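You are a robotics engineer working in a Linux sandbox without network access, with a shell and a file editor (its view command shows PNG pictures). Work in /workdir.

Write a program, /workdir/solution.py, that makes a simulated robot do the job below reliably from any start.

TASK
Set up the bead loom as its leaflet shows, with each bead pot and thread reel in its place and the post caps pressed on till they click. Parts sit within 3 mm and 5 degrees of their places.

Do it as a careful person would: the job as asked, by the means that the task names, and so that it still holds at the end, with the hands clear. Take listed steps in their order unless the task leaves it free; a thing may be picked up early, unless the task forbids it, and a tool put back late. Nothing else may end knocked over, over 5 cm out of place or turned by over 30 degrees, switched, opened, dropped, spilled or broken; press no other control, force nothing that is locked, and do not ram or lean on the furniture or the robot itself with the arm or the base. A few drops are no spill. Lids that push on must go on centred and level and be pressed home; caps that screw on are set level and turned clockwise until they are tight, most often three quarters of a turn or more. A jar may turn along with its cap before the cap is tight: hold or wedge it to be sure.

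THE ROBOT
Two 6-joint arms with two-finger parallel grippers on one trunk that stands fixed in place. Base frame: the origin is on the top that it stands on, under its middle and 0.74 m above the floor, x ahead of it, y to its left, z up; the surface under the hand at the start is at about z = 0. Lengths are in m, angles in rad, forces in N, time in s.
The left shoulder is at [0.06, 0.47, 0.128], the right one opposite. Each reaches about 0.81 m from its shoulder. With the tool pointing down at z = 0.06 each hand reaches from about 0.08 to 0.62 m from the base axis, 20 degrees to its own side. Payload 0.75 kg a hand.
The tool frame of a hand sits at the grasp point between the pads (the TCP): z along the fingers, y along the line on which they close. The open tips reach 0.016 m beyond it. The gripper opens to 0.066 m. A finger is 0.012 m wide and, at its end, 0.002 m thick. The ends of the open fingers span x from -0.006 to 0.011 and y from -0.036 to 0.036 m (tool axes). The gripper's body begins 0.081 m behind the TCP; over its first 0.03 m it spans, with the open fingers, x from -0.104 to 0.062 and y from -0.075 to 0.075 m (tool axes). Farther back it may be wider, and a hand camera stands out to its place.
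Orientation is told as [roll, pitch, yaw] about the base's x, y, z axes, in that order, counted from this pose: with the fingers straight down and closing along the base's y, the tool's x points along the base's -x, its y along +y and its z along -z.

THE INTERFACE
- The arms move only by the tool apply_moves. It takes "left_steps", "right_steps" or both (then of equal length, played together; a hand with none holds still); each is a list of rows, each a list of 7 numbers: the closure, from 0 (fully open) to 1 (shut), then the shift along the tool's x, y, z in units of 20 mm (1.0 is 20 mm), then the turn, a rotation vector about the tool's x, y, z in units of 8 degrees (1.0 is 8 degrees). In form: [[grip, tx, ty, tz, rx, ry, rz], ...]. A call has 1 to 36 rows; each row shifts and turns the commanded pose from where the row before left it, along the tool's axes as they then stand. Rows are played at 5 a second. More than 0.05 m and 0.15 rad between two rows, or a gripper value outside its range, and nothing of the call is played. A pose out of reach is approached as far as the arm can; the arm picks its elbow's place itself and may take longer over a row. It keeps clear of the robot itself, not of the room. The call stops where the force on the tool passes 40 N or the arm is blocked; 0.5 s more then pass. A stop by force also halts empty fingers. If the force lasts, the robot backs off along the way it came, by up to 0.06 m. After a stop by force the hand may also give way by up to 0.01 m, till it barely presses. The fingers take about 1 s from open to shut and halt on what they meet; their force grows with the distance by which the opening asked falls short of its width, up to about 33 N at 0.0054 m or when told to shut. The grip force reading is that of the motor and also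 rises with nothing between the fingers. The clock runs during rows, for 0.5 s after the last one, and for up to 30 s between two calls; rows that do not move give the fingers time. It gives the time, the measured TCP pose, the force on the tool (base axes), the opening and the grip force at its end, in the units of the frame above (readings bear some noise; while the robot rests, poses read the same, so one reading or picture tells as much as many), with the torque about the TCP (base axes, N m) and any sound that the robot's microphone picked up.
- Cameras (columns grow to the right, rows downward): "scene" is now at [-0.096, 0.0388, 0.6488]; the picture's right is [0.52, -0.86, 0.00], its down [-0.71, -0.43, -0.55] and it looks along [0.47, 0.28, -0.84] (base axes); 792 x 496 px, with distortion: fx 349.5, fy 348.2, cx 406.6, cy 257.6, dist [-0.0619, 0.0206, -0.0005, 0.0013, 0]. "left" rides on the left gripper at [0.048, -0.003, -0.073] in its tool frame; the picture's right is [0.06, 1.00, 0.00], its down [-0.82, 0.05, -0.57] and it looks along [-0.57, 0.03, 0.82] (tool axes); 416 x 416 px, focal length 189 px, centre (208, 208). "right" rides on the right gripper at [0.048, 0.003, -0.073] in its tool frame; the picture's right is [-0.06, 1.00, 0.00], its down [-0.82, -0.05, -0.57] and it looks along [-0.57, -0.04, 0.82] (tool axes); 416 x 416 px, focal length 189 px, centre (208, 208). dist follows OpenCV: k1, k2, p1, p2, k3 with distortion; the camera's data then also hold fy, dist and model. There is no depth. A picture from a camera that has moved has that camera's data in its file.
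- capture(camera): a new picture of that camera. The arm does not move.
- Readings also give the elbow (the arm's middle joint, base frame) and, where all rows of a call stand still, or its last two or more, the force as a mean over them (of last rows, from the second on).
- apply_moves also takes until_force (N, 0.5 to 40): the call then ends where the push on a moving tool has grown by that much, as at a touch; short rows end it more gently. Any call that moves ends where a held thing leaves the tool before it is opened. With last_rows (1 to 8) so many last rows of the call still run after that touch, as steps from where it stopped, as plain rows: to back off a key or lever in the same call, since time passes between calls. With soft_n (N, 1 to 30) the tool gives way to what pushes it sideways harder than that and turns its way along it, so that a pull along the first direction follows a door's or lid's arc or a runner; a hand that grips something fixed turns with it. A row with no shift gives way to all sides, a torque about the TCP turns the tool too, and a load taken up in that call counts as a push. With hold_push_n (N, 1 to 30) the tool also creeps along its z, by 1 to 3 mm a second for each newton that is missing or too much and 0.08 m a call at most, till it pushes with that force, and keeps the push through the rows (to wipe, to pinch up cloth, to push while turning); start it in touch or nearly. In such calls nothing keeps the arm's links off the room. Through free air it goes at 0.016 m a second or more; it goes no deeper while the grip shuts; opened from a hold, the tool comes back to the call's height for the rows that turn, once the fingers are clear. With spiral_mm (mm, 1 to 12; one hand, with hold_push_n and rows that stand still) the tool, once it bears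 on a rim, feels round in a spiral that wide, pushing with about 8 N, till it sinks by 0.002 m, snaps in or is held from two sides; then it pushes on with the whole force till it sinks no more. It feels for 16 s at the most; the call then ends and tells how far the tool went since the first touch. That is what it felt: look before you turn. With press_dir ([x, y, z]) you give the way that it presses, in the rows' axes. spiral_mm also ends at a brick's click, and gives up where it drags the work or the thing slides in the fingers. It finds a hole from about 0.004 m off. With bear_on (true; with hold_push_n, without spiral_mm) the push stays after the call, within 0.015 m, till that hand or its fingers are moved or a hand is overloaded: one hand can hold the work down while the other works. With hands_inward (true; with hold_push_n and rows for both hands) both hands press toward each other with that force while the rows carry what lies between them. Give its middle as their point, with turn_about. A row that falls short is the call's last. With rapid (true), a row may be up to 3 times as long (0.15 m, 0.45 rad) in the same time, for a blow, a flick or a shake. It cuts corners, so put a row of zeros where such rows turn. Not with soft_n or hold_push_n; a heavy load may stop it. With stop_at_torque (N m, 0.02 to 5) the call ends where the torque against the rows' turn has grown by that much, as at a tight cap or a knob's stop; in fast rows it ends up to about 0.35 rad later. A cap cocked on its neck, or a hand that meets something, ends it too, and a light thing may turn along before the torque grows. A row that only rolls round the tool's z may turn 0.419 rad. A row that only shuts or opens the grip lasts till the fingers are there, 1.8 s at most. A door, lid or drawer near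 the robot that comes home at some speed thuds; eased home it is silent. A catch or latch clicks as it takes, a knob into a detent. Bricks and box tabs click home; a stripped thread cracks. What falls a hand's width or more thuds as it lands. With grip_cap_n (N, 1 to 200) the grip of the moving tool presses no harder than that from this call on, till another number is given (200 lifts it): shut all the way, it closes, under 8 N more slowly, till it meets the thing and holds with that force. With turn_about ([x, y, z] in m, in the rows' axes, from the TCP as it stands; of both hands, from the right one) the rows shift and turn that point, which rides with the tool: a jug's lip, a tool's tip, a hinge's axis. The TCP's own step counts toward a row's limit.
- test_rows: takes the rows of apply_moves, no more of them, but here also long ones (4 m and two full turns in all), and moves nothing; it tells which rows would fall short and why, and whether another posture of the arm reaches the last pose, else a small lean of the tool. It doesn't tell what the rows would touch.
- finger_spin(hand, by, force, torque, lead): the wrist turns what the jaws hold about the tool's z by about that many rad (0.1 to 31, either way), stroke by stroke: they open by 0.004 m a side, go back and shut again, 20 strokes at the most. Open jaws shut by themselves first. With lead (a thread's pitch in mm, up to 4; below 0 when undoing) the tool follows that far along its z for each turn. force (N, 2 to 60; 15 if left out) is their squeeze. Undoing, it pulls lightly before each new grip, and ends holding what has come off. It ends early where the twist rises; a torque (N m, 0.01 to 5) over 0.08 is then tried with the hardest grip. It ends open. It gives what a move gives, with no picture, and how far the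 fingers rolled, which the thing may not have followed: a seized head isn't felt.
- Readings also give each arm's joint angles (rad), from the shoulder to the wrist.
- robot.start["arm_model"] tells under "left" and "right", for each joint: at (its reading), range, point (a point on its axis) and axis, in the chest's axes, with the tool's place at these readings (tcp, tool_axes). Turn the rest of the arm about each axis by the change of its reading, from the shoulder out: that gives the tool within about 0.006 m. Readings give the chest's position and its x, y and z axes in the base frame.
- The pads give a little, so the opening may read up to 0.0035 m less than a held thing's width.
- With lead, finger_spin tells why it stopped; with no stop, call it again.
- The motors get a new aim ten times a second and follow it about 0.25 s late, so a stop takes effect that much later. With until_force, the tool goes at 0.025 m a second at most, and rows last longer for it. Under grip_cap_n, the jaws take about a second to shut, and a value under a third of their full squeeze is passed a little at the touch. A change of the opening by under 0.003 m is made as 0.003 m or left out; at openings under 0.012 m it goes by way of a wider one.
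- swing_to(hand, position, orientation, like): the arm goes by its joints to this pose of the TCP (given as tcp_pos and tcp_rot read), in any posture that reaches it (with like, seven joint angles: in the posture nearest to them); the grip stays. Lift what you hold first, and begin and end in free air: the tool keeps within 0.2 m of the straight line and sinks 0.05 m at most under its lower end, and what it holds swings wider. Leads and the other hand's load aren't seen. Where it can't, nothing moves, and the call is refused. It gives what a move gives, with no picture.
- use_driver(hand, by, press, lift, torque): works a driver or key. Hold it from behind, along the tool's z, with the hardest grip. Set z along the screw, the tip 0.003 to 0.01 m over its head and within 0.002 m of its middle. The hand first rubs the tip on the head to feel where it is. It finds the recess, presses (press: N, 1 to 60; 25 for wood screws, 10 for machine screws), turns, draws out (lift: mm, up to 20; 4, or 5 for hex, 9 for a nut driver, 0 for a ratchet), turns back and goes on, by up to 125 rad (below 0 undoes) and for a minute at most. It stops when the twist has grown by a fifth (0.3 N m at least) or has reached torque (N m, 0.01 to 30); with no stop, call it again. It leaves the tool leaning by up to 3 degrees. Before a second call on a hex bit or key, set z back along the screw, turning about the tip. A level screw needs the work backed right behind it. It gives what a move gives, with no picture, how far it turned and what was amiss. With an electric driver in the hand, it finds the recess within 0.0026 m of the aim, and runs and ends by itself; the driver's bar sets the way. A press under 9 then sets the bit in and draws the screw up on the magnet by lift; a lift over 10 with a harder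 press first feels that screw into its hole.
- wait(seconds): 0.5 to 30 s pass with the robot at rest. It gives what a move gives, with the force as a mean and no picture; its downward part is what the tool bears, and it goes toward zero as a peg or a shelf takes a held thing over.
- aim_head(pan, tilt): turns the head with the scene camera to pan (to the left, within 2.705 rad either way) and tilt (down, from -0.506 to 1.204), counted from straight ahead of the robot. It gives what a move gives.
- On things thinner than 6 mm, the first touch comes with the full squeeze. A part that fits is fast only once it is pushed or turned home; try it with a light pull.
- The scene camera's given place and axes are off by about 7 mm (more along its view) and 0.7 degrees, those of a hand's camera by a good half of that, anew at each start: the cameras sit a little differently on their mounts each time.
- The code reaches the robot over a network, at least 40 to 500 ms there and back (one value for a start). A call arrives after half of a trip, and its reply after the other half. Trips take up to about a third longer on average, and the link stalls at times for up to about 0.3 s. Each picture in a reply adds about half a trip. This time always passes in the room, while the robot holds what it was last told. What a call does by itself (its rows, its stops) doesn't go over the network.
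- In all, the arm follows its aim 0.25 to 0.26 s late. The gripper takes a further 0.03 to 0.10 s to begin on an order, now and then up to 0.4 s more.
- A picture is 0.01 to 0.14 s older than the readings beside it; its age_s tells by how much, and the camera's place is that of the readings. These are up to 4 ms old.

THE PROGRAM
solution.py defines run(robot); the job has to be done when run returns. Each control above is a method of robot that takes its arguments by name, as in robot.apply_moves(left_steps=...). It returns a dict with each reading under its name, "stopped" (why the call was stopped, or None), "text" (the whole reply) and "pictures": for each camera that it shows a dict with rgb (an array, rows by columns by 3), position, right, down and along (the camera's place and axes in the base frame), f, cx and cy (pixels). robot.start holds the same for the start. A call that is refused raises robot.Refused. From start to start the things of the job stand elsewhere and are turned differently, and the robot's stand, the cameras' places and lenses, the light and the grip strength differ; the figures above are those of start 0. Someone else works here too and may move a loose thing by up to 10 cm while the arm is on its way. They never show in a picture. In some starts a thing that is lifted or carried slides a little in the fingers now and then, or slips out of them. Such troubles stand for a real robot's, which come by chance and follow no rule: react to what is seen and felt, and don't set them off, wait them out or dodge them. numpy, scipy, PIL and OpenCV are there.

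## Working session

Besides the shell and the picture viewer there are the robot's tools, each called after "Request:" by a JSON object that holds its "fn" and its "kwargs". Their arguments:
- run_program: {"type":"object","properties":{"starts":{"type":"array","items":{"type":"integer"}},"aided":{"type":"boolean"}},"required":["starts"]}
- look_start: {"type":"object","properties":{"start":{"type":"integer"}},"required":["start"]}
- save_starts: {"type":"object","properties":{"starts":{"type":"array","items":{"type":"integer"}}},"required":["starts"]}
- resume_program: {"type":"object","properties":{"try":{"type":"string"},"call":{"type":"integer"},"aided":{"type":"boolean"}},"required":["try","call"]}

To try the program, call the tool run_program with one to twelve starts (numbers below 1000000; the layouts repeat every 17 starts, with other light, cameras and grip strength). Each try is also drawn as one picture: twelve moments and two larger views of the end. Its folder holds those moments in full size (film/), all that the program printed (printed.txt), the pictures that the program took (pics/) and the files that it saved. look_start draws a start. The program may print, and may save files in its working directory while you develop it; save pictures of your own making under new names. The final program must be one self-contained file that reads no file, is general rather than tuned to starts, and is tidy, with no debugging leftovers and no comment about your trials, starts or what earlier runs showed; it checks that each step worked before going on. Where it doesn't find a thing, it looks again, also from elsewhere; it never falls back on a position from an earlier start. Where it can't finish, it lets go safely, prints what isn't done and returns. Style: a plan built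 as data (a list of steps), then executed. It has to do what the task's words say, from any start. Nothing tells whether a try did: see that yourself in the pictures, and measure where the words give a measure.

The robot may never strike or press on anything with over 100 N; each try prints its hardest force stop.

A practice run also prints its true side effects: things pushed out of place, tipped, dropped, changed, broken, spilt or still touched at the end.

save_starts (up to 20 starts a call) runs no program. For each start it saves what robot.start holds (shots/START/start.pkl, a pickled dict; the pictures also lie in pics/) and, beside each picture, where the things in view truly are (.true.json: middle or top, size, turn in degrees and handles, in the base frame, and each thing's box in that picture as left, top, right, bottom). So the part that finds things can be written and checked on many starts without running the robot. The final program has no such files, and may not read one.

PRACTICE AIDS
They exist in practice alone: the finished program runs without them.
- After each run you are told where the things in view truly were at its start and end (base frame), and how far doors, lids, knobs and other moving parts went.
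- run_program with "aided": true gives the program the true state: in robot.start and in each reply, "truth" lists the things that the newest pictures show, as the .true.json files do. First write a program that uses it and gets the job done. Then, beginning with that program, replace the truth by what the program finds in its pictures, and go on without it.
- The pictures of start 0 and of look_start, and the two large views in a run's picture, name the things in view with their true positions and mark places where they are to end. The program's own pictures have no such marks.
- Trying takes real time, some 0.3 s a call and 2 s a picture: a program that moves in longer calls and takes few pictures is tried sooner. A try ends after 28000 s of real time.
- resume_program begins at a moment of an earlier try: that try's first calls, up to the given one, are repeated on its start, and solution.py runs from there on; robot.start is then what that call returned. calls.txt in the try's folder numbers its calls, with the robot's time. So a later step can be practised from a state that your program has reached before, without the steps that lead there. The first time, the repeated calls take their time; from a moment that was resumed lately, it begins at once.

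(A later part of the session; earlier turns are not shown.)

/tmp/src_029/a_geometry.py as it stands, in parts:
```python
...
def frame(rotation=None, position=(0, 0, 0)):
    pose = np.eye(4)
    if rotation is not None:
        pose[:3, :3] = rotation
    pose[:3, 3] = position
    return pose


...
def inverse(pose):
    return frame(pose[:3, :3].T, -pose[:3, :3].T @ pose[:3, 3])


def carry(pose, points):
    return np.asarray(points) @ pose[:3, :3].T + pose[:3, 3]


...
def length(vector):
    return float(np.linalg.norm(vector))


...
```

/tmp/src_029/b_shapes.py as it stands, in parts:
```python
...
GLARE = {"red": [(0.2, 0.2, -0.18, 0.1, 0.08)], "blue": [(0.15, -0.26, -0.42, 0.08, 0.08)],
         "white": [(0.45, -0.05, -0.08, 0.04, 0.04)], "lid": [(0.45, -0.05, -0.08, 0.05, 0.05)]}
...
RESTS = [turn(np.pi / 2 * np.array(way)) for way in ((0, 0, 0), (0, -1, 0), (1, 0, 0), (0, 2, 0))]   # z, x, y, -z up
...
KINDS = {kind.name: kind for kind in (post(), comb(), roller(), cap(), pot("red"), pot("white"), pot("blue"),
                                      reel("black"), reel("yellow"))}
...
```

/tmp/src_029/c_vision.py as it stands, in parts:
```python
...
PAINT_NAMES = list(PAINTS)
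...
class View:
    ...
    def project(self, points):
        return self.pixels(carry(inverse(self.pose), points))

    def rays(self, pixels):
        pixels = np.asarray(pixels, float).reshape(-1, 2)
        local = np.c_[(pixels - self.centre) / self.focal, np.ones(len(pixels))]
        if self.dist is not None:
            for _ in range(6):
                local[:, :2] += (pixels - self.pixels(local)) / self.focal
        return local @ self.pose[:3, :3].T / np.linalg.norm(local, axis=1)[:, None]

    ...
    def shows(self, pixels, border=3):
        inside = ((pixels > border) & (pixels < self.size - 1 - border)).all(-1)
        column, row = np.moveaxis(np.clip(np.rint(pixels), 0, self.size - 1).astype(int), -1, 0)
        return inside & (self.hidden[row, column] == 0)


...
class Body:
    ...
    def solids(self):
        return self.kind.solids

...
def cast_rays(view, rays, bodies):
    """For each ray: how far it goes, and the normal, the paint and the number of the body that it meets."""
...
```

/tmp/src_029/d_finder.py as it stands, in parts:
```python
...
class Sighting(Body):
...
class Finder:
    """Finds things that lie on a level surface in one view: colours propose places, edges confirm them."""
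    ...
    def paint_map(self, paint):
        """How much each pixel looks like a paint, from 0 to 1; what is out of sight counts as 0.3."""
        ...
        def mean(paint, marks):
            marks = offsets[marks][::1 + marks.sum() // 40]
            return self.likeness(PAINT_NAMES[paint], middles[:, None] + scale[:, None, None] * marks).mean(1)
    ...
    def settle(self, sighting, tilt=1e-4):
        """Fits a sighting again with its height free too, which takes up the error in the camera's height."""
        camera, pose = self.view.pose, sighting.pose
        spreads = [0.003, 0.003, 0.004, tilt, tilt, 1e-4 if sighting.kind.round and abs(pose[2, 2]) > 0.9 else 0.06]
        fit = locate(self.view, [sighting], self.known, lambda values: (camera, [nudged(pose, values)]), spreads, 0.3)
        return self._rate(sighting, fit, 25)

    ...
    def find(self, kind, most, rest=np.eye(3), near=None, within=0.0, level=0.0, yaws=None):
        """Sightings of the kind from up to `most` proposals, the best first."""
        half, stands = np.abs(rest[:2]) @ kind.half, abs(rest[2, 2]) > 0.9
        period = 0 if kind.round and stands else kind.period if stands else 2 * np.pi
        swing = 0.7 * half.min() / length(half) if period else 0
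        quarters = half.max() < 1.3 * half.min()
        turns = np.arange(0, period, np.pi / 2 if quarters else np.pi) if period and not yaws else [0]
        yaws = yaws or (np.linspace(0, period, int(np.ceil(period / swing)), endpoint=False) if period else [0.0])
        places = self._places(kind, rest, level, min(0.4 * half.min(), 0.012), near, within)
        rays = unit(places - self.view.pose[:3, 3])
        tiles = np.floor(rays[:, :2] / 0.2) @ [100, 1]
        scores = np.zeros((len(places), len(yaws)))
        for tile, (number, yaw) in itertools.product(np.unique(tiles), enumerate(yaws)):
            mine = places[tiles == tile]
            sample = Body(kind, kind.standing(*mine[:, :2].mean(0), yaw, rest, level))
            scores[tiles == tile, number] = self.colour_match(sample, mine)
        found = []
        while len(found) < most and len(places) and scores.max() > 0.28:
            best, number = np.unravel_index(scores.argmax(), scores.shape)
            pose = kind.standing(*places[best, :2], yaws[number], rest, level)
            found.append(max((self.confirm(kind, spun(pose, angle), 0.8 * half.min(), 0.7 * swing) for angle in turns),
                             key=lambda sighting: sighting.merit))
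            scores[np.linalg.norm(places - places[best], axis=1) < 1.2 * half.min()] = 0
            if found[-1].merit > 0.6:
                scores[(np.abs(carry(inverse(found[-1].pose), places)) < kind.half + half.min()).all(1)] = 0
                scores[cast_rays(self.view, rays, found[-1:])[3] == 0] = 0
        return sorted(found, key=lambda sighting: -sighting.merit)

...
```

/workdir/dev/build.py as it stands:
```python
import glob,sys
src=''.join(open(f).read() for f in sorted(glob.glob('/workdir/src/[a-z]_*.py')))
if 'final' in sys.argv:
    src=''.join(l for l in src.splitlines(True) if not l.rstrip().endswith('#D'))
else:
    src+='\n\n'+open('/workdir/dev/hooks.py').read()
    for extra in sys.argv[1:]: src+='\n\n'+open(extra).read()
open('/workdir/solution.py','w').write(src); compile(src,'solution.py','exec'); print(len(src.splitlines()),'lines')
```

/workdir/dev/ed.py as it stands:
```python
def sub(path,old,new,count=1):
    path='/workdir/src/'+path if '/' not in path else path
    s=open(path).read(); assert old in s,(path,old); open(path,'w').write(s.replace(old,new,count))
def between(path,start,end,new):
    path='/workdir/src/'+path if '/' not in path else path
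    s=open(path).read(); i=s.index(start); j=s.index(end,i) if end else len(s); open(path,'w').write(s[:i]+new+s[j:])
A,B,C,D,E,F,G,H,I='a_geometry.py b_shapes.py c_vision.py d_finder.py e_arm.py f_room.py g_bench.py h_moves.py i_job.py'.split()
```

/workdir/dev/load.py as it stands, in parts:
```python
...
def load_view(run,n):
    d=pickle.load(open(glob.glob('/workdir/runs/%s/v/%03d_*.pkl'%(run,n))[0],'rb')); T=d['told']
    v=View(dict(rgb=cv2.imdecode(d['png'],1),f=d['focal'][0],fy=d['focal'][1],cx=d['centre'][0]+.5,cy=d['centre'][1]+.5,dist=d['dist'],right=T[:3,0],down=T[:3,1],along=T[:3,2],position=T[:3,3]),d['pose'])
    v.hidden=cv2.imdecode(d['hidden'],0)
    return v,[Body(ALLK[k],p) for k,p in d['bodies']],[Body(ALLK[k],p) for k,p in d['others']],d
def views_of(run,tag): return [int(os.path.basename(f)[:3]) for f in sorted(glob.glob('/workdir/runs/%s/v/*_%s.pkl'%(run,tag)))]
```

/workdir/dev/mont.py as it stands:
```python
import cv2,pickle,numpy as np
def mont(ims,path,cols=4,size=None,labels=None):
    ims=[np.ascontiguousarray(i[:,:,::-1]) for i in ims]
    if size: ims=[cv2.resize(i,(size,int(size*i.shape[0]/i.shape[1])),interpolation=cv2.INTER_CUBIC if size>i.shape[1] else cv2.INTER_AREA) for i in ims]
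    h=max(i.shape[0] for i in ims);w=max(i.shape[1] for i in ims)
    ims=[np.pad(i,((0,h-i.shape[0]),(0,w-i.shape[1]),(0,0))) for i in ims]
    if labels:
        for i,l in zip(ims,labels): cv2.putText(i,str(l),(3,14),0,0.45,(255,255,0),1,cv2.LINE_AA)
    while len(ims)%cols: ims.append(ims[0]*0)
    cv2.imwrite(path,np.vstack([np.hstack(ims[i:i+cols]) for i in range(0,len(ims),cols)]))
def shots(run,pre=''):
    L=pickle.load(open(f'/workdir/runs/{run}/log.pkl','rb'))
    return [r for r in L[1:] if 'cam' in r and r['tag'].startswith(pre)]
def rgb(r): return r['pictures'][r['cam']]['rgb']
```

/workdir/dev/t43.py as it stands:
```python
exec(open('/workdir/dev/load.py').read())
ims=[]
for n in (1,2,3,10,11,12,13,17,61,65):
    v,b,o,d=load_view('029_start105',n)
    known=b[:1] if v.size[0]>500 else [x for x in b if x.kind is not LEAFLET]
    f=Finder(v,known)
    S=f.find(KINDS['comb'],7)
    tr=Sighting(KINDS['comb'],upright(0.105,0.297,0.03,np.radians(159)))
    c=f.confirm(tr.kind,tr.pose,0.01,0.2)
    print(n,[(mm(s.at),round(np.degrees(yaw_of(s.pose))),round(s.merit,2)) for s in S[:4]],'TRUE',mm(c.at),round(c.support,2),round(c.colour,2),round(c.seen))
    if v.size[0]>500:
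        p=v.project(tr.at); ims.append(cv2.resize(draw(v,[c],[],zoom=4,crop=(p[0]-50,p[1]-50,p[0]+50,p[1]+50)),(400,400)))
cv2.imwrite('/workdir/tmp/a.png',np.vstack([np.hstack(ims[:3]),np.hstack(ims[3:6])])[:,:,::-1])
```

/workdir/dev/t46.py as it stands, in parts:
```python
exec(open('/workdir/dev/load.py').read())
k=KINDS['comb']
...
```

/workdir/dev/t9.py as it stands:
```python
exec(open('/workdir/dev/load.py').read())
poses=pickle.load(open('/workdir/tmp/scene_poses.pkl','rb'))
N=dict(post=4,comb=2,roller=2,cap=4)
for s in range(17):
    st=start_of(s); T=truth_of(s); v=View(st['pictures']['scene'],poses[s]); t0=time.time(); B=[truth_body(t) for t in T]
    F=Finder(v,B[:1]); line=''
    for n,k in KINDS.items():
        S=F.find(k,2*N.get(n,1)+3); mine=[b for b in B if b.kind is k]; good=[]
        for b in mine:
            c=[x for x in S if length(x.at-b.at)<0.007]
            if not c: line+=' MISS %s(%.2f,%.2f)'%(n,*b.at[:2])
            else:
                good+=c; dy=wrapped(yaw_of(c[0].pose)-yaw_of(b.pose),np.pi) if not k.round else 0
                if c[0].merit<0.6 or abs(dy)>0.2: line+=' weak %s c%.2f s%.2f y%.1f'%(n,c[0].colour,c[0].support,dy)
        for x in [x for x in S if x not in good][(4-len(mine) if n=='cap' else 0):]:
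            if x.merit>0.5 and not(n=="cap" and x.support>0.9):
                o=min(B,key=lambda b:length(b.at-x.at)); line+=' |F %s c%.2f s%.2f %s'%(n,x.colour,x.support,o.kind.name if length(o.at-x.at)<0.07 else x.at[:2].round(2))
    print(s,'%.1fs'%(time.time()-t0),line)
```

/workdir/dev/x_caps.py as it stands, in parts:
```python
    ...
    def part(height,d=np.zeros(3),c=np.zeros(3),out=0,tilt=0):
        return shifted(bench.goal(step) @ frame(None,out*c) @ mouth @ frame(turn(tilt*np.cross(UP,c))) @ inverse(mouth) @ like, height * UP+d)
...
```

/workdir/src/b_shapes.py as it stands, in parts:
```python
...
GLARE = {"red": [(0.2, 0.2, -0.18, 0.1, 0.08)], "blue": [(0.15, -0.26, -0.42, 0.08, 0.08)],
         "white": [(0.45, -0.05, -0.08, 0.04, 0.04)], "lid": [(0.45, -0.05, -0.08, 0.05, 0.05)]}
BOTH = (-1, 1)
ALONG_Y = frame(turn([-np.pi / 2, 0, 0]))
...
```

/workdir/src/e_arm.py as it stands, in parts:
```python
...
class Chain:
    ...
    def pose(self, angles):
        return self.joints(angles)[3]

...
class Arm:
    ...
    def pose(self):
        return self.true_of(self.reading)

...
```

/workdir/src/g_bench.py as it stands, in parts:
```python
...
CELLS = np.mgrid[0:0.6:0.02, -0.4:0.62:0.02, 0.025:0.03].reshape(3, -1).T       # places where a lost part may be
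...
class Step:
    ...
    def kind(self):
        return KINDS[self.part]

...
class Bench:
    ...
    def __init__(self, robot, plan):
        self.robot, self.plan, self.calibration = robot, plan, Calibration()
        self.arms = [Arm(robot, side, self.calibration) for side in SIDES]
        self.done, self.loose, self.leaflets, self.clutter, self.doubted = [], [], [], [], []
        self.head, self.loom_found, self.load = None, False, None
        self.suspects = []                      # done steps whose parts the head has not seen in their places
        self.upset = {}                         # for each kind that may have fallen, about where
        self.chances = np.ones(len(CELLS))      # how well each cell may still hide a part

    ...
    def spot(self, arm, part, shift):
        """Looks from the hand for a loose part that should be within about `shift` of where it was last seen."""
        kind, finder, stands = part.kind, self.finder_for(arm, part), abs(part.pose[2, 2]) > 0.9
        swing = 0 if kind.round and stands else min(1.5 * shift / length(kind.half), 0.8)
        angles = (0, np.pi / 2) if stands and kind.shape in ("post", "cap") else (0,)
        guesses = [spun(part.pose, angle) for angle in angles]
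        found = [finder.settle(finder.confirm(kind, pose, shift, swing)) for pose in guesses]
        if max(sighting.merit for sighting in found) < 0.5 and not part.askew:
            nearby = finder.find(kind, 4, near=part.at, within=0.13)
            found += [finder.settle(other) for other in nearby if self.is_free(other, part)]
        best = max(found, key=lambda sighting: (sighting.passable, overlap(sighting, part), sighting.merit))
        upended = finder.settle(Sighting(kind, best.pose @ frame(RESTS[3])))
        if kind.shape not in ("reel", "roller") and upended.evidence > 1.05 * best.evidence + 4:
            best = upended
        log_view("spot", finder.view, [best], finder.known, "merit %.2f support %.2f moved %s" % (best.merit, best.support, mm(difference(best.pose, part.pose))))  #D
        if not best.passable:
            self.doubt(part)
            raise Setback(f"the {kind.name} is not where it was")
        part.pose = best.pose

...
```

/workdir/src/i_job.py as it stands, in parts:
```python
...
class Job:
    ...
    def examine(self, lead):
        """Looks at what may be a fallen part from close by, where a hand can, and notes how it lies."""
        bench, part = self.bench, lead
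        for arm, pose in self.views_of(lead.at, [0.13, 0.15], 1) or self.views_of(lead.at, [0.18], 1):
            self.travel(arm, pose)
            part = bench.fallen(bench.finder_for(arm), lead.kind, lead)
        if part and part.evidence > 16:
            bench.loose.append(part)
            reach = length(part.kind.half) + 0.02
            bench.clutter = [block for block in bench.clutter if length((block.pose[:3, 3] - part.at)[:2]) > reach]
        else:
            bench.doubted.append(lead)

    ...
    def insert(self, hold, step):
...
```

View /workdir/tmp/a.png

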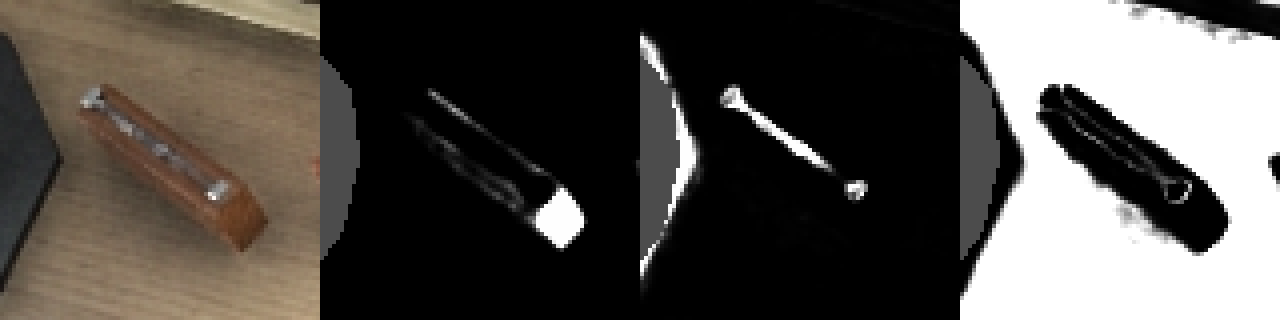

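```bash
cd /workdir; cat > dev/t47.py <<'EOF'
exec(open('/workdir/dev/load.py').read())
rows=[]
for r in sorted(glob.glob('/workdir/runs/02[2-9]_start*')):
    run=os.path.basename(r)
    if run[:3] in('025','026','028'): continue
    vs=views_of(run,'survey')[:1]+views_of(run,'spot')[::2]
    for n in vs:
        v,b,o,d=load_view(run,n); head=v.size[0]>500
        mine=[x for x in b if x.kind.shape in('comb','post','cap','roller') and not x.askew]
        if not mine: continue
        f=Finder(v,b[:1] if head else o)
        for x in mine:
            c=v.project(x.at).astype(int); R=int(length(x.kind.half)/length(x.at-v.pose[:3,3])*v.focal[0]*1.3)
            px=np.mgrid[c[0]-R:c[0]+R,c[1]-R:c[1]+R].reshape(2,-1).T; px=px[v.shows(px)]
            if len(px)<50: continue
            ok=np.ones(len(px),bool); res=[cast_rays(v,v.rays(px+s),[x]) for s in ((0,0),(1.5,0),(-1.5,0),(0,1.5),(0,-1.5))]
            pa=PAINT_NAMES.index(x.kind.solids[0].paint)
            for q in res: ok&=(q[2]==pa)&(q[3]==0)
            for top in (0,1):
                m=ok&((res[0][1][:,2]>0.7)==top)
                if m.sum()>8: rows.append((x.kind.shape,head,top,np.median(f.tones[px[m,1],px[m,0]],0),f.paint_map(PAINT_NAMES[pa])[px[m,1],px[m,0]].mean(),run,n))
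pickle.dump(rows,open('/workdir/tmp/tones.pkl','wb'))
for sh in('comb','post','cap','roller'):
  for head in(1,0):
    for top in(0,1):
        R=[r for r in rows if r[:3]==(sh,head,top)]
        if not R: continue
        T=np.array([r[3] for r in R]); L=np.array([r[4] for r in R])
        print(sh,'head' if head else 'hand','top' if top else 'side',len(R),'mean',T.mean(0),'sd',T.std(0),'like',np.percentile(L,[2,10,50]),'low n',(L<0.3).sum(),T[L<0.3].mean(0) if (L<0.3).any() else '',T[L<0.3].std(0) if (L<0.3).any() else '')
EOF
timeout 570 python3 dev/t47.py
```

```text
comb head side 78 mean [-0.4   0.26  0.19] sd [0.11 0.02 0.04] like [0.74 0.9  0.97] low n 0  
comb head top 78 mean [-0.35  0.22  0.11] sd [0.08 0.02 0.03] like [0.27 0.5  0.83] low n 4 [-0.31  0.15  0.05] [0.05 0.01 0.  ]
comb hand side 30 mean [-0.35  0.23  0.14] sd [0.23 0.06 0.07] like [0.06 0.51 0.75] low n 2 [-0.08  0.05 -0.03] [0.02 0.1  0.09]
comb hand top 98 mean [-0.27  0.19  0.07] sd [0.12 0.02 0.02] like [0.15 0.24 0.46] low n 16 [-0.21  0.17  0.04] [0.12 0.01 0.02]
post head side 157 mean [-0.59  0.32  0.12] sd [0.11 0.02 0.02] like [0.76 0.9  0.97] low n 0  
post head top 157 mean [-0.32  0.28  0.04] sd [0.13 0.02 0.03] like [0.31 0.58 0.89] low n 3 [-0.15  0.27  0.04] [0.16 0.08 0.1 ]
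post hand side 198 mean [-0.61  0.29  0.09] sd [0.22 0.06 0.06] like [0.19 0.44 0.76] low n 9 [-0.78  0.34  0.16] [0.33 0.12 0.14]
post hand top 198 mean [-0.31  0.26  0.01] sd [0.12 0.05 0.03] like [0.01 0.22 0.65] low n 26 [-0.22  0.16 -0.04] [0.16 0.07 0.03]
cap head side 160 mean [-0.99  0.09 -0.01] sd [0.18 0.03 0.03] like [0.25 0.36 0.65] low n 6 [-1.05  0.16  0.06] [0.27 0.04 0.04]
cap head top 160 mean [-0.53  0.04 -0.1 ] sd [0.08 0.03 0.02] like [0.83 0.9  0.96] low n 0  
cap hand side 177 mean [-0.93  0.08 -0.  ] sd [0.25 0.04 0.04] like [0.1  0.2  0.66] low n 33 [-1.27  0.14  0.05] [0.16 0.02 0.02]
cap hand top 232 mean [-0.48  0.02 -0.11] sd [0.11 0.03 0.02] like [0.39 0.75 0.94] low n 1 [ 0.01 -0.11 -0.19] [0. 0. 0.]
roller head side 78 mean [-0.29  0.24  0.13] sd [0.14 0.02 0.04] like [0.68 0.86 0.99] low n 0  
roller head top 79 mean [-0.08  0.22  0.1 ] sd [0.07 0.02 0.03] like [0.67 0.79 0.98] low n 0  
roller hand side 91 mean [-0.27  0.26  0.18] sd [0.18 0.02 0.04] like [0.24 0.45 0.86] low n 3 [-0.38  0.31  0.28] [0.47 0.04 0.06]
roller hand top 91 mean [-0.06  0.24  0.14] sd [0.09 0.02 0.03] like [0.42 0.71 0.89] low n 1 [0.09 0.3  0.25] [0. 0. 0.]
```

```bash
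cd /workdir; cat > dev/t48.py <<'EOF'
exec(open('/workdir/dev/load.py').read())
from multiprocessing import Pool
N=dict(post=4,comb=2,roller=2,cap=4)
def go(a):
    run,sheen=a
    if not sheen:
        GLARE.pop('mahogany',None); GLARE.pop('cherry',None)
    else: GLARE.update(mahogany=[(-0.25,0.18,0.06,0.04,0.05)],cherry=[(-0.25,0.22,0.0,0.05,0.05)])
    first=views_of(run,'spot')[0]; n=[k for k in views_of(run,'survey') if k<first]
    heads=[k for k in n if load_view(run,k)[0].size[0]>500]
    v=load_view(run,heads[0])[0]; v2,b,o,d=load_view(run,n[-1])
    F=Finder(v,load_view(run,heads[0])[1][:1]); out={}
    for name in('comb','post'):
        k=KINDS[name]; S=F.find(k,2*N[name]+3); mine=[x for x in b if x.kind is k]
        good=[max([s.merit for s in S if length(s.at-x.at)<0.015],default=0) for x in mine]
        bad=max([s.merit for s in S if all(length(s.at-x.at)>0.015 for x in mine)],default=0)
        out[name]=(min(good),bad)
    return out
runs=[os.path.basename(r) for r in sorted(glob.glob('/workdir/runs/02[2-9]_start*')) if os.path.basename(r)[:3] not in('025','026','028')]
with Pool(2) as p:
    R={s:p.map(go,[(r,s) for r in runs]) for s in(0,1)}
for name in('comb','post'):
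    for s in(0,1):
        A=np.array([o[name] for o in R[s]]); print(name,s,'true',np.sort(A[:,0])[:6],'median',np.median(A[:,0]).round(2),'false',np.sort(A[:,1])[-6:])
print([(r,round(a['comb'][1],2),round(b['comb'][1],2)) for r,a,b in zip(runs,R[0],R[1]) if b['comb'][1]>0.45])
EOF
timeout 570 python3 dev/t48.py
```

```text
comb 0 true [0.   0.   0.   0.   0.56 0.59] median 0.66 false [0.32 0.34 0.35 0.68 0.69 0.76]
comb 1 true [0.   0.   0.   0.63 0.64 0.66] median 0.72 false [0.35 0.37 0.71 0.72 0.72 0.78]
post 0 true [0. 0. 0. 0. 0. 0.] median 0.75 false [0.46 0.49 0.79 0.82 0.88 0.88]
post 1 true [0.   0.   0.   0.57 0.6  0.6 ] median 0.81 false [0.51 0.53 0.84 0.88 0.9  0.92]
[('024_start68', np.float64(0.76), np.float64(0.78)), ('027_start80', np.float64(0.69), np.float64(0.72)), ('027_start81', np.float64(0.68), np.float64(0.71)), ('029_start105', np.float64(0.22), np.float64(0.72))]
```

```bash
cd /workdir; python3 - <<'EOF'
import sys; sys.path.insert(0,'/workdir/dev')
from ed import *
sub(B,'''         "white": [(0.45, -0.05, -0.08, 0.04, 0.04)], "lid": [(0.45, -0.05, -0.08, 0.05, 0.05)]}
''','''         "white": [(0.45, -0.05, -0.08, 0.04, 0.04)], "lid": [(0.45, -0.05, -0.08, 0.05, 0.05)],
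         "mahogany": [(-0.25, 0.18, 0.06, 0.04, 0.05)], "cherry": [(-0.25, 0.22, 0.0, 0.05, 0.05)]}
''')
sub(D,'''        found = []
        while len(found)''','''        found = []
        for thing in self.known:
            scores[(np.abs(carry(inverse(thing.pose), places)) < thing.kind.half).all(1)] = 0
        while len(found)''')
sub(G,'''        self.chances = np.ones(len(CELLS))      # how''','''        self.tumbled = set()                    # the kinds of which one has been found fallen
        self.chances = np.ones(len(CELLS))      # how''')
sub(G,'''        upended = finder.settle(Sighting(kind, best.pose @ frame(RESTS[3])))
        if kind.shape not in ("reel", "roller") and upended.evidence > 1.05 * best.evidence + 4:
            best = upended
''','''        if kind in self.tumbled and kind.shape not in ("reel", "roller"):
            upended = finder.settle(Sighting(kind, best.pose @ frame(RESTS[3])))
            best = upended if upended.evidence > 1.05 * best.evidence + 4 else best
''')
sub(I,'''            bench.loose.append(part)
            reach = length''','''            bench.loose.append(part)
            bench.tumbled.add(part.kind)
            reach = length''')
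EOF
python3 dev/build.py; timeout 400 python3 dev/t9.py; python3 dev/t43.py | cut -c1-250
```

```text
2570 lines
0 3.1s  MISS post(0.21,0.45) |F post c0.92 s0.76 post weak yellow reel c0.72 s0.67 y0.0
1 3.4s 
2 3.3s 
3 3.3s  weak blue pot c0.68 s0.64 y0.0
4 3.4s 
5 3.6s  |F post c0.83 s0.62 post
6 3.4s 
7 3.4s  weak cap c0.57 s0.71 y-1.5 weak blue pot c0.49 s0.68 y0.0
8 3.1s  weak post c0.84 s0.81 y-0.3 weak yellow reel c0.47 s0.66 y0.0
9 3.2s 
10 3.3s 
11 3.6s  weak post c0.82 s0.78 y-0.2
12 3.2s 
13 3.6s 
14 3.4s 
15 3.3s  weak post c0.86 s0.65 y-1.1 |F white pot c0.85 s0.61 [ 0.33 -0.29]
16 3.5s  MISS cap(0.55,-0.11) MISS red pot(0.43,0.07)
1 [('[104.0 291.8 30.0]', 159, np.float64(0.72)), ('[441.0 313.3 30.0]', 12, np.float64(0.67)), ('[481.0 297.4 30.0]', 121, np.float64(0.23)), ('[518.1 517.1 30.0]', 138, np.float64(0.19))] TRUE [104.0 291.9 30.0] 0.86 0.68 277
2 [('[442.0 319.0 30.0]', 11, np.float64(0.72)), ('[104.7 297.5 30.0]', 159, np.float64(0.68)), ('[483.3 302.1 30.0]', 122, np.float64(0.24)), ('[525.9 520.4 30.0]', 128, np.float64(0.19))] TRUE [104.6 297.5 30.0] 0.85 0.64 306
3 [('[442.1 319.2 30.0]', 11, np.float64(0.74)), ('[104.7 297.4 30.0]', 159, np.float64(0.71)), ('[522.6 523.8 30.0]', 135, np.float64(0.22)), ('[495.9 500.3 30.0]', 120, np.float64(0.2))] TRUE [104.7 297.4 30.0] 0.86 0.67 261
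10 [('[441.6 319.8 30.0]', 11, np.float64(0.68)), ('[104.5 297.6 30.0]', 159, np.float64(0.67)), ('[529.8 534.2 30.0]', 141, np.float64(0.19)), ('[482.4 301.5 30.0]', 120, np.float64(0.17))] TRUE [104.5 297.6 30.0] 0.86 0.61 274
11 [('[441.9 319.3 30.0]', 11, np.float64(0.72)), ('[104.5 297.4 30.0]', 159, np.float64(0.66)), ('[482.5 304.8 30.0]', 120, np.float64(0.2)), ('[523.4 523.7 30.0]', 122, np.float64(0.17))] TRUE [104.4 297.4 30.0] 0.85 0.63 308
12 [('[104.6 297.5 30.0]', 160, np.float64(0.73)), ('[442.1 319.8 30.0]', 11, np.float64(0.72)), ('[521.1 523.5 30.0]', 136, np.float64(0.2)), ('[493.7 498.7 30.0]', 120, np.float64(0.2))] TRUE [104.6 297.5 30.0] 0.87 0.7 262
13 [('[442.6 320.1 30.0]', 12, np.float64(0.3)), ('[428.6 322.6 30.0]', 147, np.float64(0.2)), ('[444.1 319.6 30.0]', 14, np.float64(0.17)), ('[490.3 277.7 30.0]', 82, np.float64(0.13))] TRUE [104.8 296.9 30.0] 0.66 0.64 389
17 [('[104.0 296.5 30.0]', 159, np.float64(0.82)), ('[441.7 318.7 30.0]', 11, np.float64(0.63)), ('[471.8 350.1 30.0]', 78, np.float64(0.16)), ('[453.1 268.3 30.0]', 14, np.float64(0.14))] TRUE [104.0 296.5 30.0] 0.95 0.74 382
61 [('[260.1 296.2 30.0]', 106, np.float64(0.15)), ('[312.0 301.3 30.0]', 84, np.float64(0.11)), ('[302.5 305.5 30.0]', 77, np.float64(0.1)), ('[262.4 300.4 30.0]', 109, np.float64(0.1))] TRUE [105.2 296.3 30.0] 0.85 0.45 205
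65 [('[104.6 296.3 30.0]', 159, np.float64(0.74)), ('[272.2 301.2 30.0]', 84, np.float64(0.19)), ('[310.4 513.2 30.0]', 129, np.float64(0.13)), ('[248.5 301.9 30.0]', 93, np.float64(0.07))] TRUE [104.5 296.3 30.0] 0.86 0.71 395
```

```bash
cd /workdir; cp -r src /tmp/src_030
```

```text
(no output)
```

Request:
{"fn": "run_program", "kwargs": {"starts": [108,109,110,111,112,113,114,115], "aided": false}}

```text
start 108: the program ran to its end; ended at 951 s after 546 calls; force stops 0; side effects: none; picture: runs/030_start108/film.png
truly, at the start (base frame, m): loom base middle [0.174, 0.065, 0.024], turned 97.0 degrees; slotted post middle [0.258, 0.273, 0.032], turned -8.0 degrees; slotted post middle [0.32, 0.352, 0.032], turned 24.0 degrees; slotted post middle [0.314, 0.469, 0.032], turned -128.0 degrees; slotted post middle [0.253, 0.329, 0.032], turned 161.0 degrees; warp roller middle [0.422, 0.482, 0.012], turned 118.0 degrees; warp comb middle [0.42, 0.314, 0.03], turned -89.0 degrees; warp roller middle [0.345, 0.009, 0.012], turned 14.0 degrees; warp comb middle [0.301, 0.178, 0.03], turned 178.0 degrees; red bead pot middle [0.199, -0.209, 0.014], turned -179.0 degrees; white bead pot middle [0.378, -0.107, 0.014], turned 162.0 degrees; blue bead pot middle [0.058, -0.185, 0.014], turned 51.0 degrees; black thread reel middle [0.3, -0.166, 0.019], turned 162.0 degrees; yellow thread reel middle [0.391, 0.132, 0.019], turned 61.0 degrees; post cap middle [0.428, 0.059, 0.008], turned 76.0 degrees; post cap middle [0.46, -0.177, 0.008], turned -170.0 degrees
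truly, at the end (base frame, m): loom base middle [0.182, 0.068, 0.024], turned 94.0 degrees; slotted post middle [0.217, 0.216, 0.051], turned -86.0 degrees; slotted post middle [0.239, -0.073, 0.051], turned 94.0 degrees; slotted post middle [0.147, -0.08, 0.051], turned -86.0 degrees; slotted post middle [0.125, 0.209, 0.051], turned 94.0 degrees; warp roller middle [0.17, 0.212, 0.061], turned -86.0 degrees; warp comb middle [0.19, -0.033, 0.049], turned -86.0 degrees; warp roller middle [0.193, -0.077, 0.061], turned 94.0 degrees; warp comb middle [0.174, 0.169, 0.049], turned -86.0 degrees; red bead pot middle [0.213, 0.015, 0.033], turned 95.0 degrees; white bead pot middle [0.208, 0.07, 0.033], turned -122.0 degrees; blue bead pot middle [0.203, 0.125, 0.033], turned -1.0 degrees; black thread reel middle [0.149, 0.03, 0.038], turned 58.0 degrees; yellow thread reel middle [0.143, 0.1, 0.038], turned 156.0 degrees; post cap middle [0.217, 0.216, 0.083], turned -86.0 degrees; post cap middle [0.239, -0.073, 0.083], turned 94.0 degrees
The loom is set up.

start 109: the program ran to its end; ended at 956 s after 504 calls; force stops 0; side effects: none; picture: runs/030_start109/film.png
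truly, at the start (base frame, m): loom base middle [0.27, 0.08, 0.024], turned -90.0 degrees; slotted post middle [0.445, 0.376, 0.032], turned 87.0 degrees; slotted post middle [0.401, 0.112, 0.032], turned 95.0 degrees; slotted post middle [0.191, 0.343, 0.032], turned -63.0 degrees; slotted post middle [0.508, 0.396, 0.032], turned -126.0 degrees; warp roller middle [0.089, 0.138, 0.012], turned -10.0 degrees; warp comb middle [0.435, 0.291, 0.03], turned -35.0 degrees; warp roller middle [0.402, -0.064, 0.012], turned 8.0 degrees; warp comb middle [0.347, 0.375, 0.03], turned -26.0 degrees; red bead pot middle [0.076, -0.116, 0.014], turned -109.0 degrees; white bead pot middle [0.419, 0.053, 0.014], turned 8.0 degrees; blue bead pot middle [0.489, -0.24, 0.014], turned -36.0 degrees; black thread reel middle [0.163, -0.08, 0.019], turned -52.0 degrees; yellow thread reel middle [0.452, 0.18, 0.019], turned -159.0 degrees; post cap middle [0.466, -0.121, 0.008], turned -93.0 degrees; post cap middle [0.462, -0.052, 0.008], turned 26.0 degrees
truly, at the end (base frame, m): loom base middle [0.27, 0.08, 0.024], turned -90.0 degrees; slotted post middle [0.224, -0.065, 0.051], turned 90.0 degrees; slotted post middle [0.224, 0.225, 0.051], turned 90.0 degrees; slotted post middle [0.316, -0.065, 0.051], turned 90.0 degrees; slotted post middle [0.316, 0.225, 0.051], turned 90.0 degrees; warp roller middle [0.271, 0.225, 0.061], turned 90.0 degrees; warp comb middle [0.27, 0.182, 0.049], turned -90.0 degrees; warp roller middle [0.27, -0.065, 0.061], turned -90.0 degrees; warp comb middle [0.27, -0.022, 0.049], turned 90.0 degrees; red bead pot middle [0.244, 0.136, 0.033], turned 169.0 degrees; white bead pot middle [0.244, 0.08, 0.033], turned -155.0 degrees; blue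 bead pot middle [0.244, 0.025, 0.033], turned 0.0 degrees; black thread reel middle [0.306, 0.115, 0.038], turned 38.0 degrees; yellow thread reel middle [0.306, 0.045, 0.038], turned -176.0 degrees; post cap middle [0.316, 0.225, 0.083], turned -90.0 degrees; post cap middle [0.224, 0.225, 0.083], turned -90.0 degrees
The loom is set up.

start 110: the program ran to its end; ended at 924 s after 558 calls; force stops 0; side effects: none; picture: runs/030_start110/film.png
truly, at the start (base frame, m): loom base middle [0.26, 0.123, 0.024], turned -91.0 degrees; slotted post middle [0.557, 0.397, 0.032], turned 88.0 degrees; slotted post middle [0.025, 0.197, 0.032], turned -170.0 degrees; slotted post middle [0.093, 0.321, 0.032], turned 108.0 degrees; slotted post middle [0.326, 0.34, 0.032], turned -32.0 degrees; warp roller middle [0.442, 0.201, 0.012], turned -4.0 degrees; warp comb middle [0.245, 0.492, 0.03], turned 42.0 degrees; warp roller middle [0.367, -0.01, 0.012], turned 0.0 degrees; warp comb middle [0.342, 0.497, 0.03], turned 138.0 degrees; red bead pot middle [0.18, -0.181, 0.014], turned -119.0 degrees; white bead pot middle [0.39, -0.165, 0.014], turned -160.0 degrees; blue bead pot middle [0.447, -0.018, 0.014], turned -171.0 degrees; black thread reel middle [0.13, -0.007, 0.019], turned 14.0 degrees; yellow thread reel middle [0.383, 0.364, 0.019], turned -100.0 degrees; post cap middle [0.478, -0.139, 0.008], turned -102.0 degrees; post cap middle [0.154, -0.095, 0.008], turned 43.0 degrees
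truly, at the end (base frame, m): loom base middle [0.261, 0.125, 0.024], turned -92.0 degrees; slotted post middle [0.303, -0.021, 0.051], turned 88.0 degrees; slotted post middle [0.211, -0.018, 0.051], turned -91.0 degrees; slotted post middle [0.311, 0.268, 0.051], turned -92.0 degrees; slotted post middle [0.219, 0.271, 0.051], turned -91.0 degrees; warp roller middle [0.266, 0.27, 0.061], turned 88.0 degrees; warp comb middle [0.258, 0.023, 0.049], turned 88.0 degrees; warp roller middle [0.257, -0.019, 0.061], turned 88.0 degrees; warp comb middle [0.264, 0.227, 0.049], turned 88.0 degrees; red bead pot middle [0.236, 0.182, 0.033], turned -155.0 degrees; white bead pot middle [0.235, 0.126, 0.033], turned 19.0 degrees; blue bead pot middle [0.234, 0.069, 0.033], turned 166.0 degrees; black thread reel middle [0.298, 0.159, 0.038], turned 120.0 degrees; yellow thread reel middle [0.296, 0.089, 0.038], turned -137.0 degrees; post cap middle [0.311, 0.268, 0.083], turned -92.0 degrees; post cap middle [0.211, -0.018, 0.083], turned 89.0 degrees
The loom is set up.

start 111: the program ran to its end; ended at 2339 s after 1151 calls; force stops 1, the hardest at 42 N; side effects: none; picture: runs/030_start111/film.png
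truly, at the start (base frame, m): loom base middle [0.286, 0.142, 0.024], turned -92.0 degrees; slotted post middle [0.073, 0.16, 0.032], turned -41.0 degrees; slotted post middle [0.136, 0.061, 0.032], turned -28.0 degrees; slotted post middle [0.324, 0.417, 0.032], turned -147.0 degrees; slotted post middle [0.186, 0.434, 0.032], turned 89.0 degrees; warp roller middle [0.394, 0.229, 0.012], turned 5.0 degrees; warp comb middle [0.431, 0.37, 0.03], turned -152.0 degrees; warp roller middle [0.392, 0.025, 0.012], turned 3.0 degrees; warp comb middle [0.382, 0.508, 0.03], turned -148.0 degrees; red bead pot middle [0.34, -0.1, 0.014], turned -58.0 degrees; white bead pot middle [0.371, -0.176, 0.014], turned 100.0 degrees; blue bead pot middle [0.459, -0.1, 0.014], turned -5.0 degrees; black thread reel middle [0.451, 0.016, 0.019], turned -62.0 degrees; yellow thread reel middle [0.456, 0.152, 0.019], turned -20.0 degrees; post cap middle [0.159, 0.179, 0.008], turned 63.0 degrees; post cap middle [0.049, -0.092, 0.008], turned 168.0 degrees
truly, at the end (base frame, m): loom base middle [0.287, 0.143, 0.024], turned -92.0 degrees; slotted post middle [0.237, -0.001, 0.051], turned 88.0 degrees; slotted post middle [0.337, 0.286, 0.051], turned -91.0 degrees; slotted post middle [0.433, 0.425, 0.033], turned 178.0 degrees; slotted post middle [0.329, -0.003, 0.051], turned -92.0 degrees; warp roller middle [0.283, -0.002, 0.061], turned -91.0 degrees; warp comb middle [0.29, 0.245, 0.049], turned -92.0 degrees; warp roller middle [0.436, 0.471, 0.032], turned -9.0 degrees; warp comb middle [0.284, 0.041, 0.049], turned 88.0 degrees; red bead pot middle [0.263, 0.199, 0.033], turned -42.0 degrees; white bead pot middle [0.261, 0.143, 0.033], turned -83.0 degrees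; blue bead pot middle [0.26, 0.088, 0.033], turned 65.0 degrees; black thread reel middle [0.324, 0.177, 0.038], turned -64.0 degrees; yellow thread reel middle [0.321, 0.107, 0.038], turned -13.0 degrees; post cap middle [0.433, 0.429, 0.067], turned 178.0 degrees; post cap middle [0.329, -0.003, 0.083], turned 88.0 degrees
Not done: post at -145, -46 mm (no post is in sight)
Not done: roller at -145, 0 mm (the roller is not where it was)
Not done: cap at -145, -46 mm (the cap has not clicked)
Not done: cap at -145, 46 mm (it is not in its place)

start 112: the program ran to its end; ended at 783 s after 495 calls; force stops 0; side effects: none; picture: runs/030_start112/film.png
truly, at the start (base frame, m): loom base middle [0.267, 0.113, 0.024], turned -90.0 degrees; slotted post middle [0.305, 0.389, 0.032], turned -150.0 degrees; slotted post middle [0.096, 0.303, 0.032], turned -122.0 degrees; slotted post middle [0.407, 0.376, 0.032], turned 120.0 degrees; slotted post middle [0.225, 0.367, 0.032], turned -3.0 degrees; warp roller middle [0.409, 0.243, 0.012], turned 32.0 degrees; warp comb middle [0.294, 0.501, 0.03], turned 91.0 degrees; warp roller middle [0.389, 0.081, 0.012], turned -2.0 degrees; warp comb middle [0.468, 0.489, 0.03], turned 68.0 degrees; red bead pot middle [0.486, -0.173, 0.014], turned -139.0 degrees; white bead pot middle [0.278, -0.126, 0.014], turned -28.0 degrees; blue bead pot middle [0.071, -0.12, 0.014], turned -165.0 degrees; black thread reel middle [0.422, -0.099, 0.019], turned -76.0 degrees; yellow thread reel middle [0.141, 0.169, 0.019], turned -153.0 degrees; post cap middle [0.455, 0.056, 0.008], turned 1.0 degrees; post cap middle [0.219, -0.204, 0.008], turned -149.0 degrees
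truly, at the end (base frame, m): loom base middle [0.267, 0.113, 0.024], turned -89.0 degrees; slotted post middle [0.311, 0.258, 0.051], turned 91.0 degrees; slotted post middle [0.316, -0.031, 0.051], turned -89.0 degrees; slotted post middle [0.219, 0.257, 0.051], turned 92.0 degrees; slotted post middle [0.224, -0.033, 0.051], turned -89.0 degrees; warp roller middle [0.265, 0.257, 0.061], turned 91.0 degrees; warp comb middle [0.266, 0.215, 0.049], turned 91.0 degrees; warp roller middle [0.27, -0.032, 0.061], turned -89.0 degrees; warp comb middle [0.269, 0.011, 0.049], turned 91.0 degrees; red bead pot middle [0.241, 0.168, 0.033], turned -156.0 degrees; white bead pot middle [0.241, 0.112, 0.033], turned 28.0 degrees; blue bead pot middle [0.242, 0.057, 0.033], turned 142.0 degrees; black thread reel middle [0.303, 0.148, 0.038], turned 177.0 degrees; yellow thread reel middle [0.304, 0.078, 0.038], turned -61.0 degrees; post cap middle [0.219, 0.257, 0.083], turned -89.0 degrees; post cap middle [0.224, -0.033, 0.083], turned 91.0 degrees
The loom is set up.

start 113: the program ran to its end; ended at 853 s after 515 calls; force stops 0; side effects: none; picture: runs/030_start113/film.png
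truly, at the start (base frame, m): loom base middle [0.278, 0.084, 0.024], turned -86.0 degrees; slotted post middle [0.249, 0.463, 0.032], turned 111.0 degrees; slotted post middle [0.38, 0.335, 0.032], turned 120.0 degrees; slotted post middle [0.457, 0.305, 0.032], turned 52.0 degrees; slotted post middle [0.282, 0.391, 0.032], turned -152.0 degrees; warp roller middle [0.387, 0.221, 0.012], turned 0.0 degrees; warp comb middle [0.058, 0.28, 0.03], turned -130.0 degrees; warp roller middle [0.385, -0.015, 0.012], turned 0.0 degrees; warp comb middle [0.407, 0.394, 0.03], turned 83.0 degrees; red bead pot middle [0.16, -0.019, 0.014], turned -73.0 degrees; white bead pot middle [0.46, -0.102, 0.014], turned -30.0 degrees; blue bead pot middle [0.155, -0.215, 0.014], turned 73.0 degrees; black thread reel middle [0.451, 0.075, 0.019], turned 0.0 degrees; yellow thread reel middle [0.397, 0.109, 0.019], turned 168.0 degrees; post cap middle [0.343, -0.175, 0.008], turned 145.0 degrees; post cap middle [0.11, -0.124, 0.008], turned 11.0 degrees
truly, at the end (base frame, m): loom base middle [0.28, 0.172, 0.024], turned -86.0 degrees; slotted post middle [0.317, 0.319, 0.051], turned 94.0 degrees; slotted post middle [0.225, 0.313, 0.051], turned 94.0 degrees; slotted post middle [0.244, 0.024, 0.051], turned 94.0 degrees; slotted post middle [0.336, 0.03, 0.051], turned 94.0 degrees; warp roller middle [0.273, 0.316, 0.061], turned 94.0 degrees; warp comb middle [0.287, 0.07, 0.049], turned -86.0 degrees; warp roller middle [0.291, 0.027, 0.061], turned -86.0 degrees; warp comb middle [0.274, 0.273, 0.049], turned 94.0 degrees; red bead pot middle [0.251, 0.226, 0.033], turned -142.0 degrees; white bead pot middle [0.255, 0.17, 0.033], turned 45.0 degrees; blue bead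 pot middle [0.258, 0.115, 0.033], turned -50.0 degrees; black thread reel middle [0.314, 0.209, 0.038], turned 3.0 degrees; yellow thread reel middle [0.318, 0.139, 0.038], turned 172.0 degrees; post cap middle [0.317, 0.319, 0.083], turned 94.0 degrees; post cap middle [0.336, 0.03, 0.083], turned -86.0 degrees
The loom is set up.

start 114: the program ran to its end; ended at 982 s after 532 calls; force stops 0; side effects: none; picture: runs/030_start114/film.png
truly, at the start (base frame, m): loom base middle [0.27, 0.13, 0.024], turned -90.0 degrees; slotted post middle [0.308, 0.424, 0.032], turned 71.0 degrees; slotted post middle [0.147, 0.344, 0.032], turned 86.0 degrees; slotted post middle [0.351, 0.364, 0.032], turned -133.0 degrees; slotted post middle [0.366, 0.53, 0.032], turned -6.0 degrees; warp roller middle [0.44, 0.171, 0.012], turned 3.0 degrees; warp comb middle [0.213, 0.484, 0.03], turned 30.0 degrees; warp roller middle [0.411, -0.001, 0.012], turned -4.0 degrees; warp comb middle [0.42, 0.418, 0.03], turned 95.0 degrees; red bead pot middle [0.49, -0.207, 0.014], turned -108.0 degrees; white bead pot middle [0.098, -0.02, 0.014], turned 93.0 degrees; blue bead pot middle [0.26, -0.129, 0.014], turned -69.0 degrees; black thread reel middle [0.412, 0.293, 0.019], turned 112.0 degrees; yellow thread reel middle [0.414, 0.361, 0.019], turned 89.0 degrees; post cap middle [0.138, -0.094, 0.008], turned -70.0 degrees; post cap middle [0.148, 0.116, 0.008], turned -3.0 degrees
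truly, at the end (base frame, m): loom base middle [0.272, 0.128, 0.024], turned -90.0 degrees; slotted post middle [0.226, -0.017, 0.051], turned -90.0 degrees; slotted post middle [0.317, -0.018, 0.051], turned -90.0 degrees; slotted post middle [0.318, 0.272, 0.051], turned 90.0 degrees; slotted post middle [0.226, 0.272, 0.051], turned -90.0 degrees; warp roller middle [0.272, 0.272, 0.061], turned 90.0 degrees; warp comb middle [0.272, 0.025, 0.049], turned 90.0 degrees; warp roller middle [0.272, -0.017, 0.061], turned 90.0 degrees; warp comb middle [0.272, 0.229, 0.049], turned 90.0 degrees; red bead pot middle [0.246, 0.183, 0.033], turned 34.0 degrees; white bead pot middle [0.246, 0.128, 0.033], turned 31.0 degrees; blue bead pot middle [0.246, 0.072, 0.033], turned -15.0 degrees; black thread reel middle [0.308, 0.162, 0.038], turned 75.0 degrees; yellow thread reel middle [0.307, 0.092, 0.038], turned -92.0 degrees; post cap middle [0.226, -0.017, 0.083], turned -90.0 degrees; post cap middle [0.226, 0.272, 0.083], turned 90.0 degrees
The loom is set up.

start 115: the program ran to its end; ended at 975 s after 512 calls; force stops 0; side effects: none; picture: runs/030_start115/film.png
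truly, at the start (base frame, m): loom base middle [0.278, 0.159, 0.024], turned -92.0 degrees; slotted post middle [0.476, 0.369, 0.032], turned 20.0 degrees; slotted post middle [0.025, 0.276, 0.032], turned -141.0 degrees; slotted post middle [0.06, 0.199, 0.032], turned -99.0 degrees; slotted post middle [0.314, 0.465, 0.032], turned 94.0 degrees; warp roller middle [0.425, 0.227, 0.012], turned -4.0 degrees; warp comb middle [0.252, 0.546, 0.03], turned -83.0 degrees; warp roller middle [0.385, 0.035, 0.012], turned 0.0 degrees; warp comb middle [0.434, 0.461, 0.03], turned -159.0 degrees; red bead pot middle [0.061, -0.111, 0.014], turned 28.0 degrees; white bead pot middle [0.263, -0.145, 0.014], turned 72.0 degrees; blue bead pot middle [0.344, -0.111, 0.014], turned 123.0 degrees; black thread reel middle [0.195, -0.048, 0.019], turned 27.0 degrees; yellow thread reel middle [0.43, 0.037, 0.019], turned 78.0 degrees; post cap middle [0.205, -0.108, 0.008], turned 4.0 degrees; post cap middle [0.416, -0.154, 0.008], turned -51.0 degrees
truly, at the end (base frame, m): loom base middle [0.279, 0.162, 0.024], turned -92.0 degrees; slotted post middle [0.331, 0.305, 0.051], turned 88.0 degrees; slotted post middle [0.32, 0.016, 0.051], turned -92.0 degrees; slotted post middle [0.228, 0.019, 0.051], turned -92.0 degrees; slotted post middle [0.239, 0.309, 0.051], turned 88.0 degrees; warp roller middle [0.285, 0.307, 0.061], turned 88.0 degrees; warp comb middle [0.275, 0.06, 0.049], turned -93.0 degrees; warp roller middle [0.274, 0.017, 0.061], turned -92.0 degrees; warp comb middle [0.283, 0.264, 0.049], turned -92.0 degrees; red bead pot middle [0.255, 0.219, 0.033], turned -32.0 degrees; white bead pot middle [0.253, 0.164, 0.033], turned -2.0 degrees; blue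 bead pot middle [0.251, 0.108, 0.033], turned 175.0 degrees; black thread reel middle [0.317, 0.195, 0.038], turned -47.0 degrees; yellow thread reel middle [0.314, 0.125, 0.038], turned 58.0 degrees; post cap middle [0.331, 0.305, 0.083], turned 88.0 degrees; post cap middle [0.228, 0.019, 0.083], turned -92.0 degrees
The loom is set up.
```

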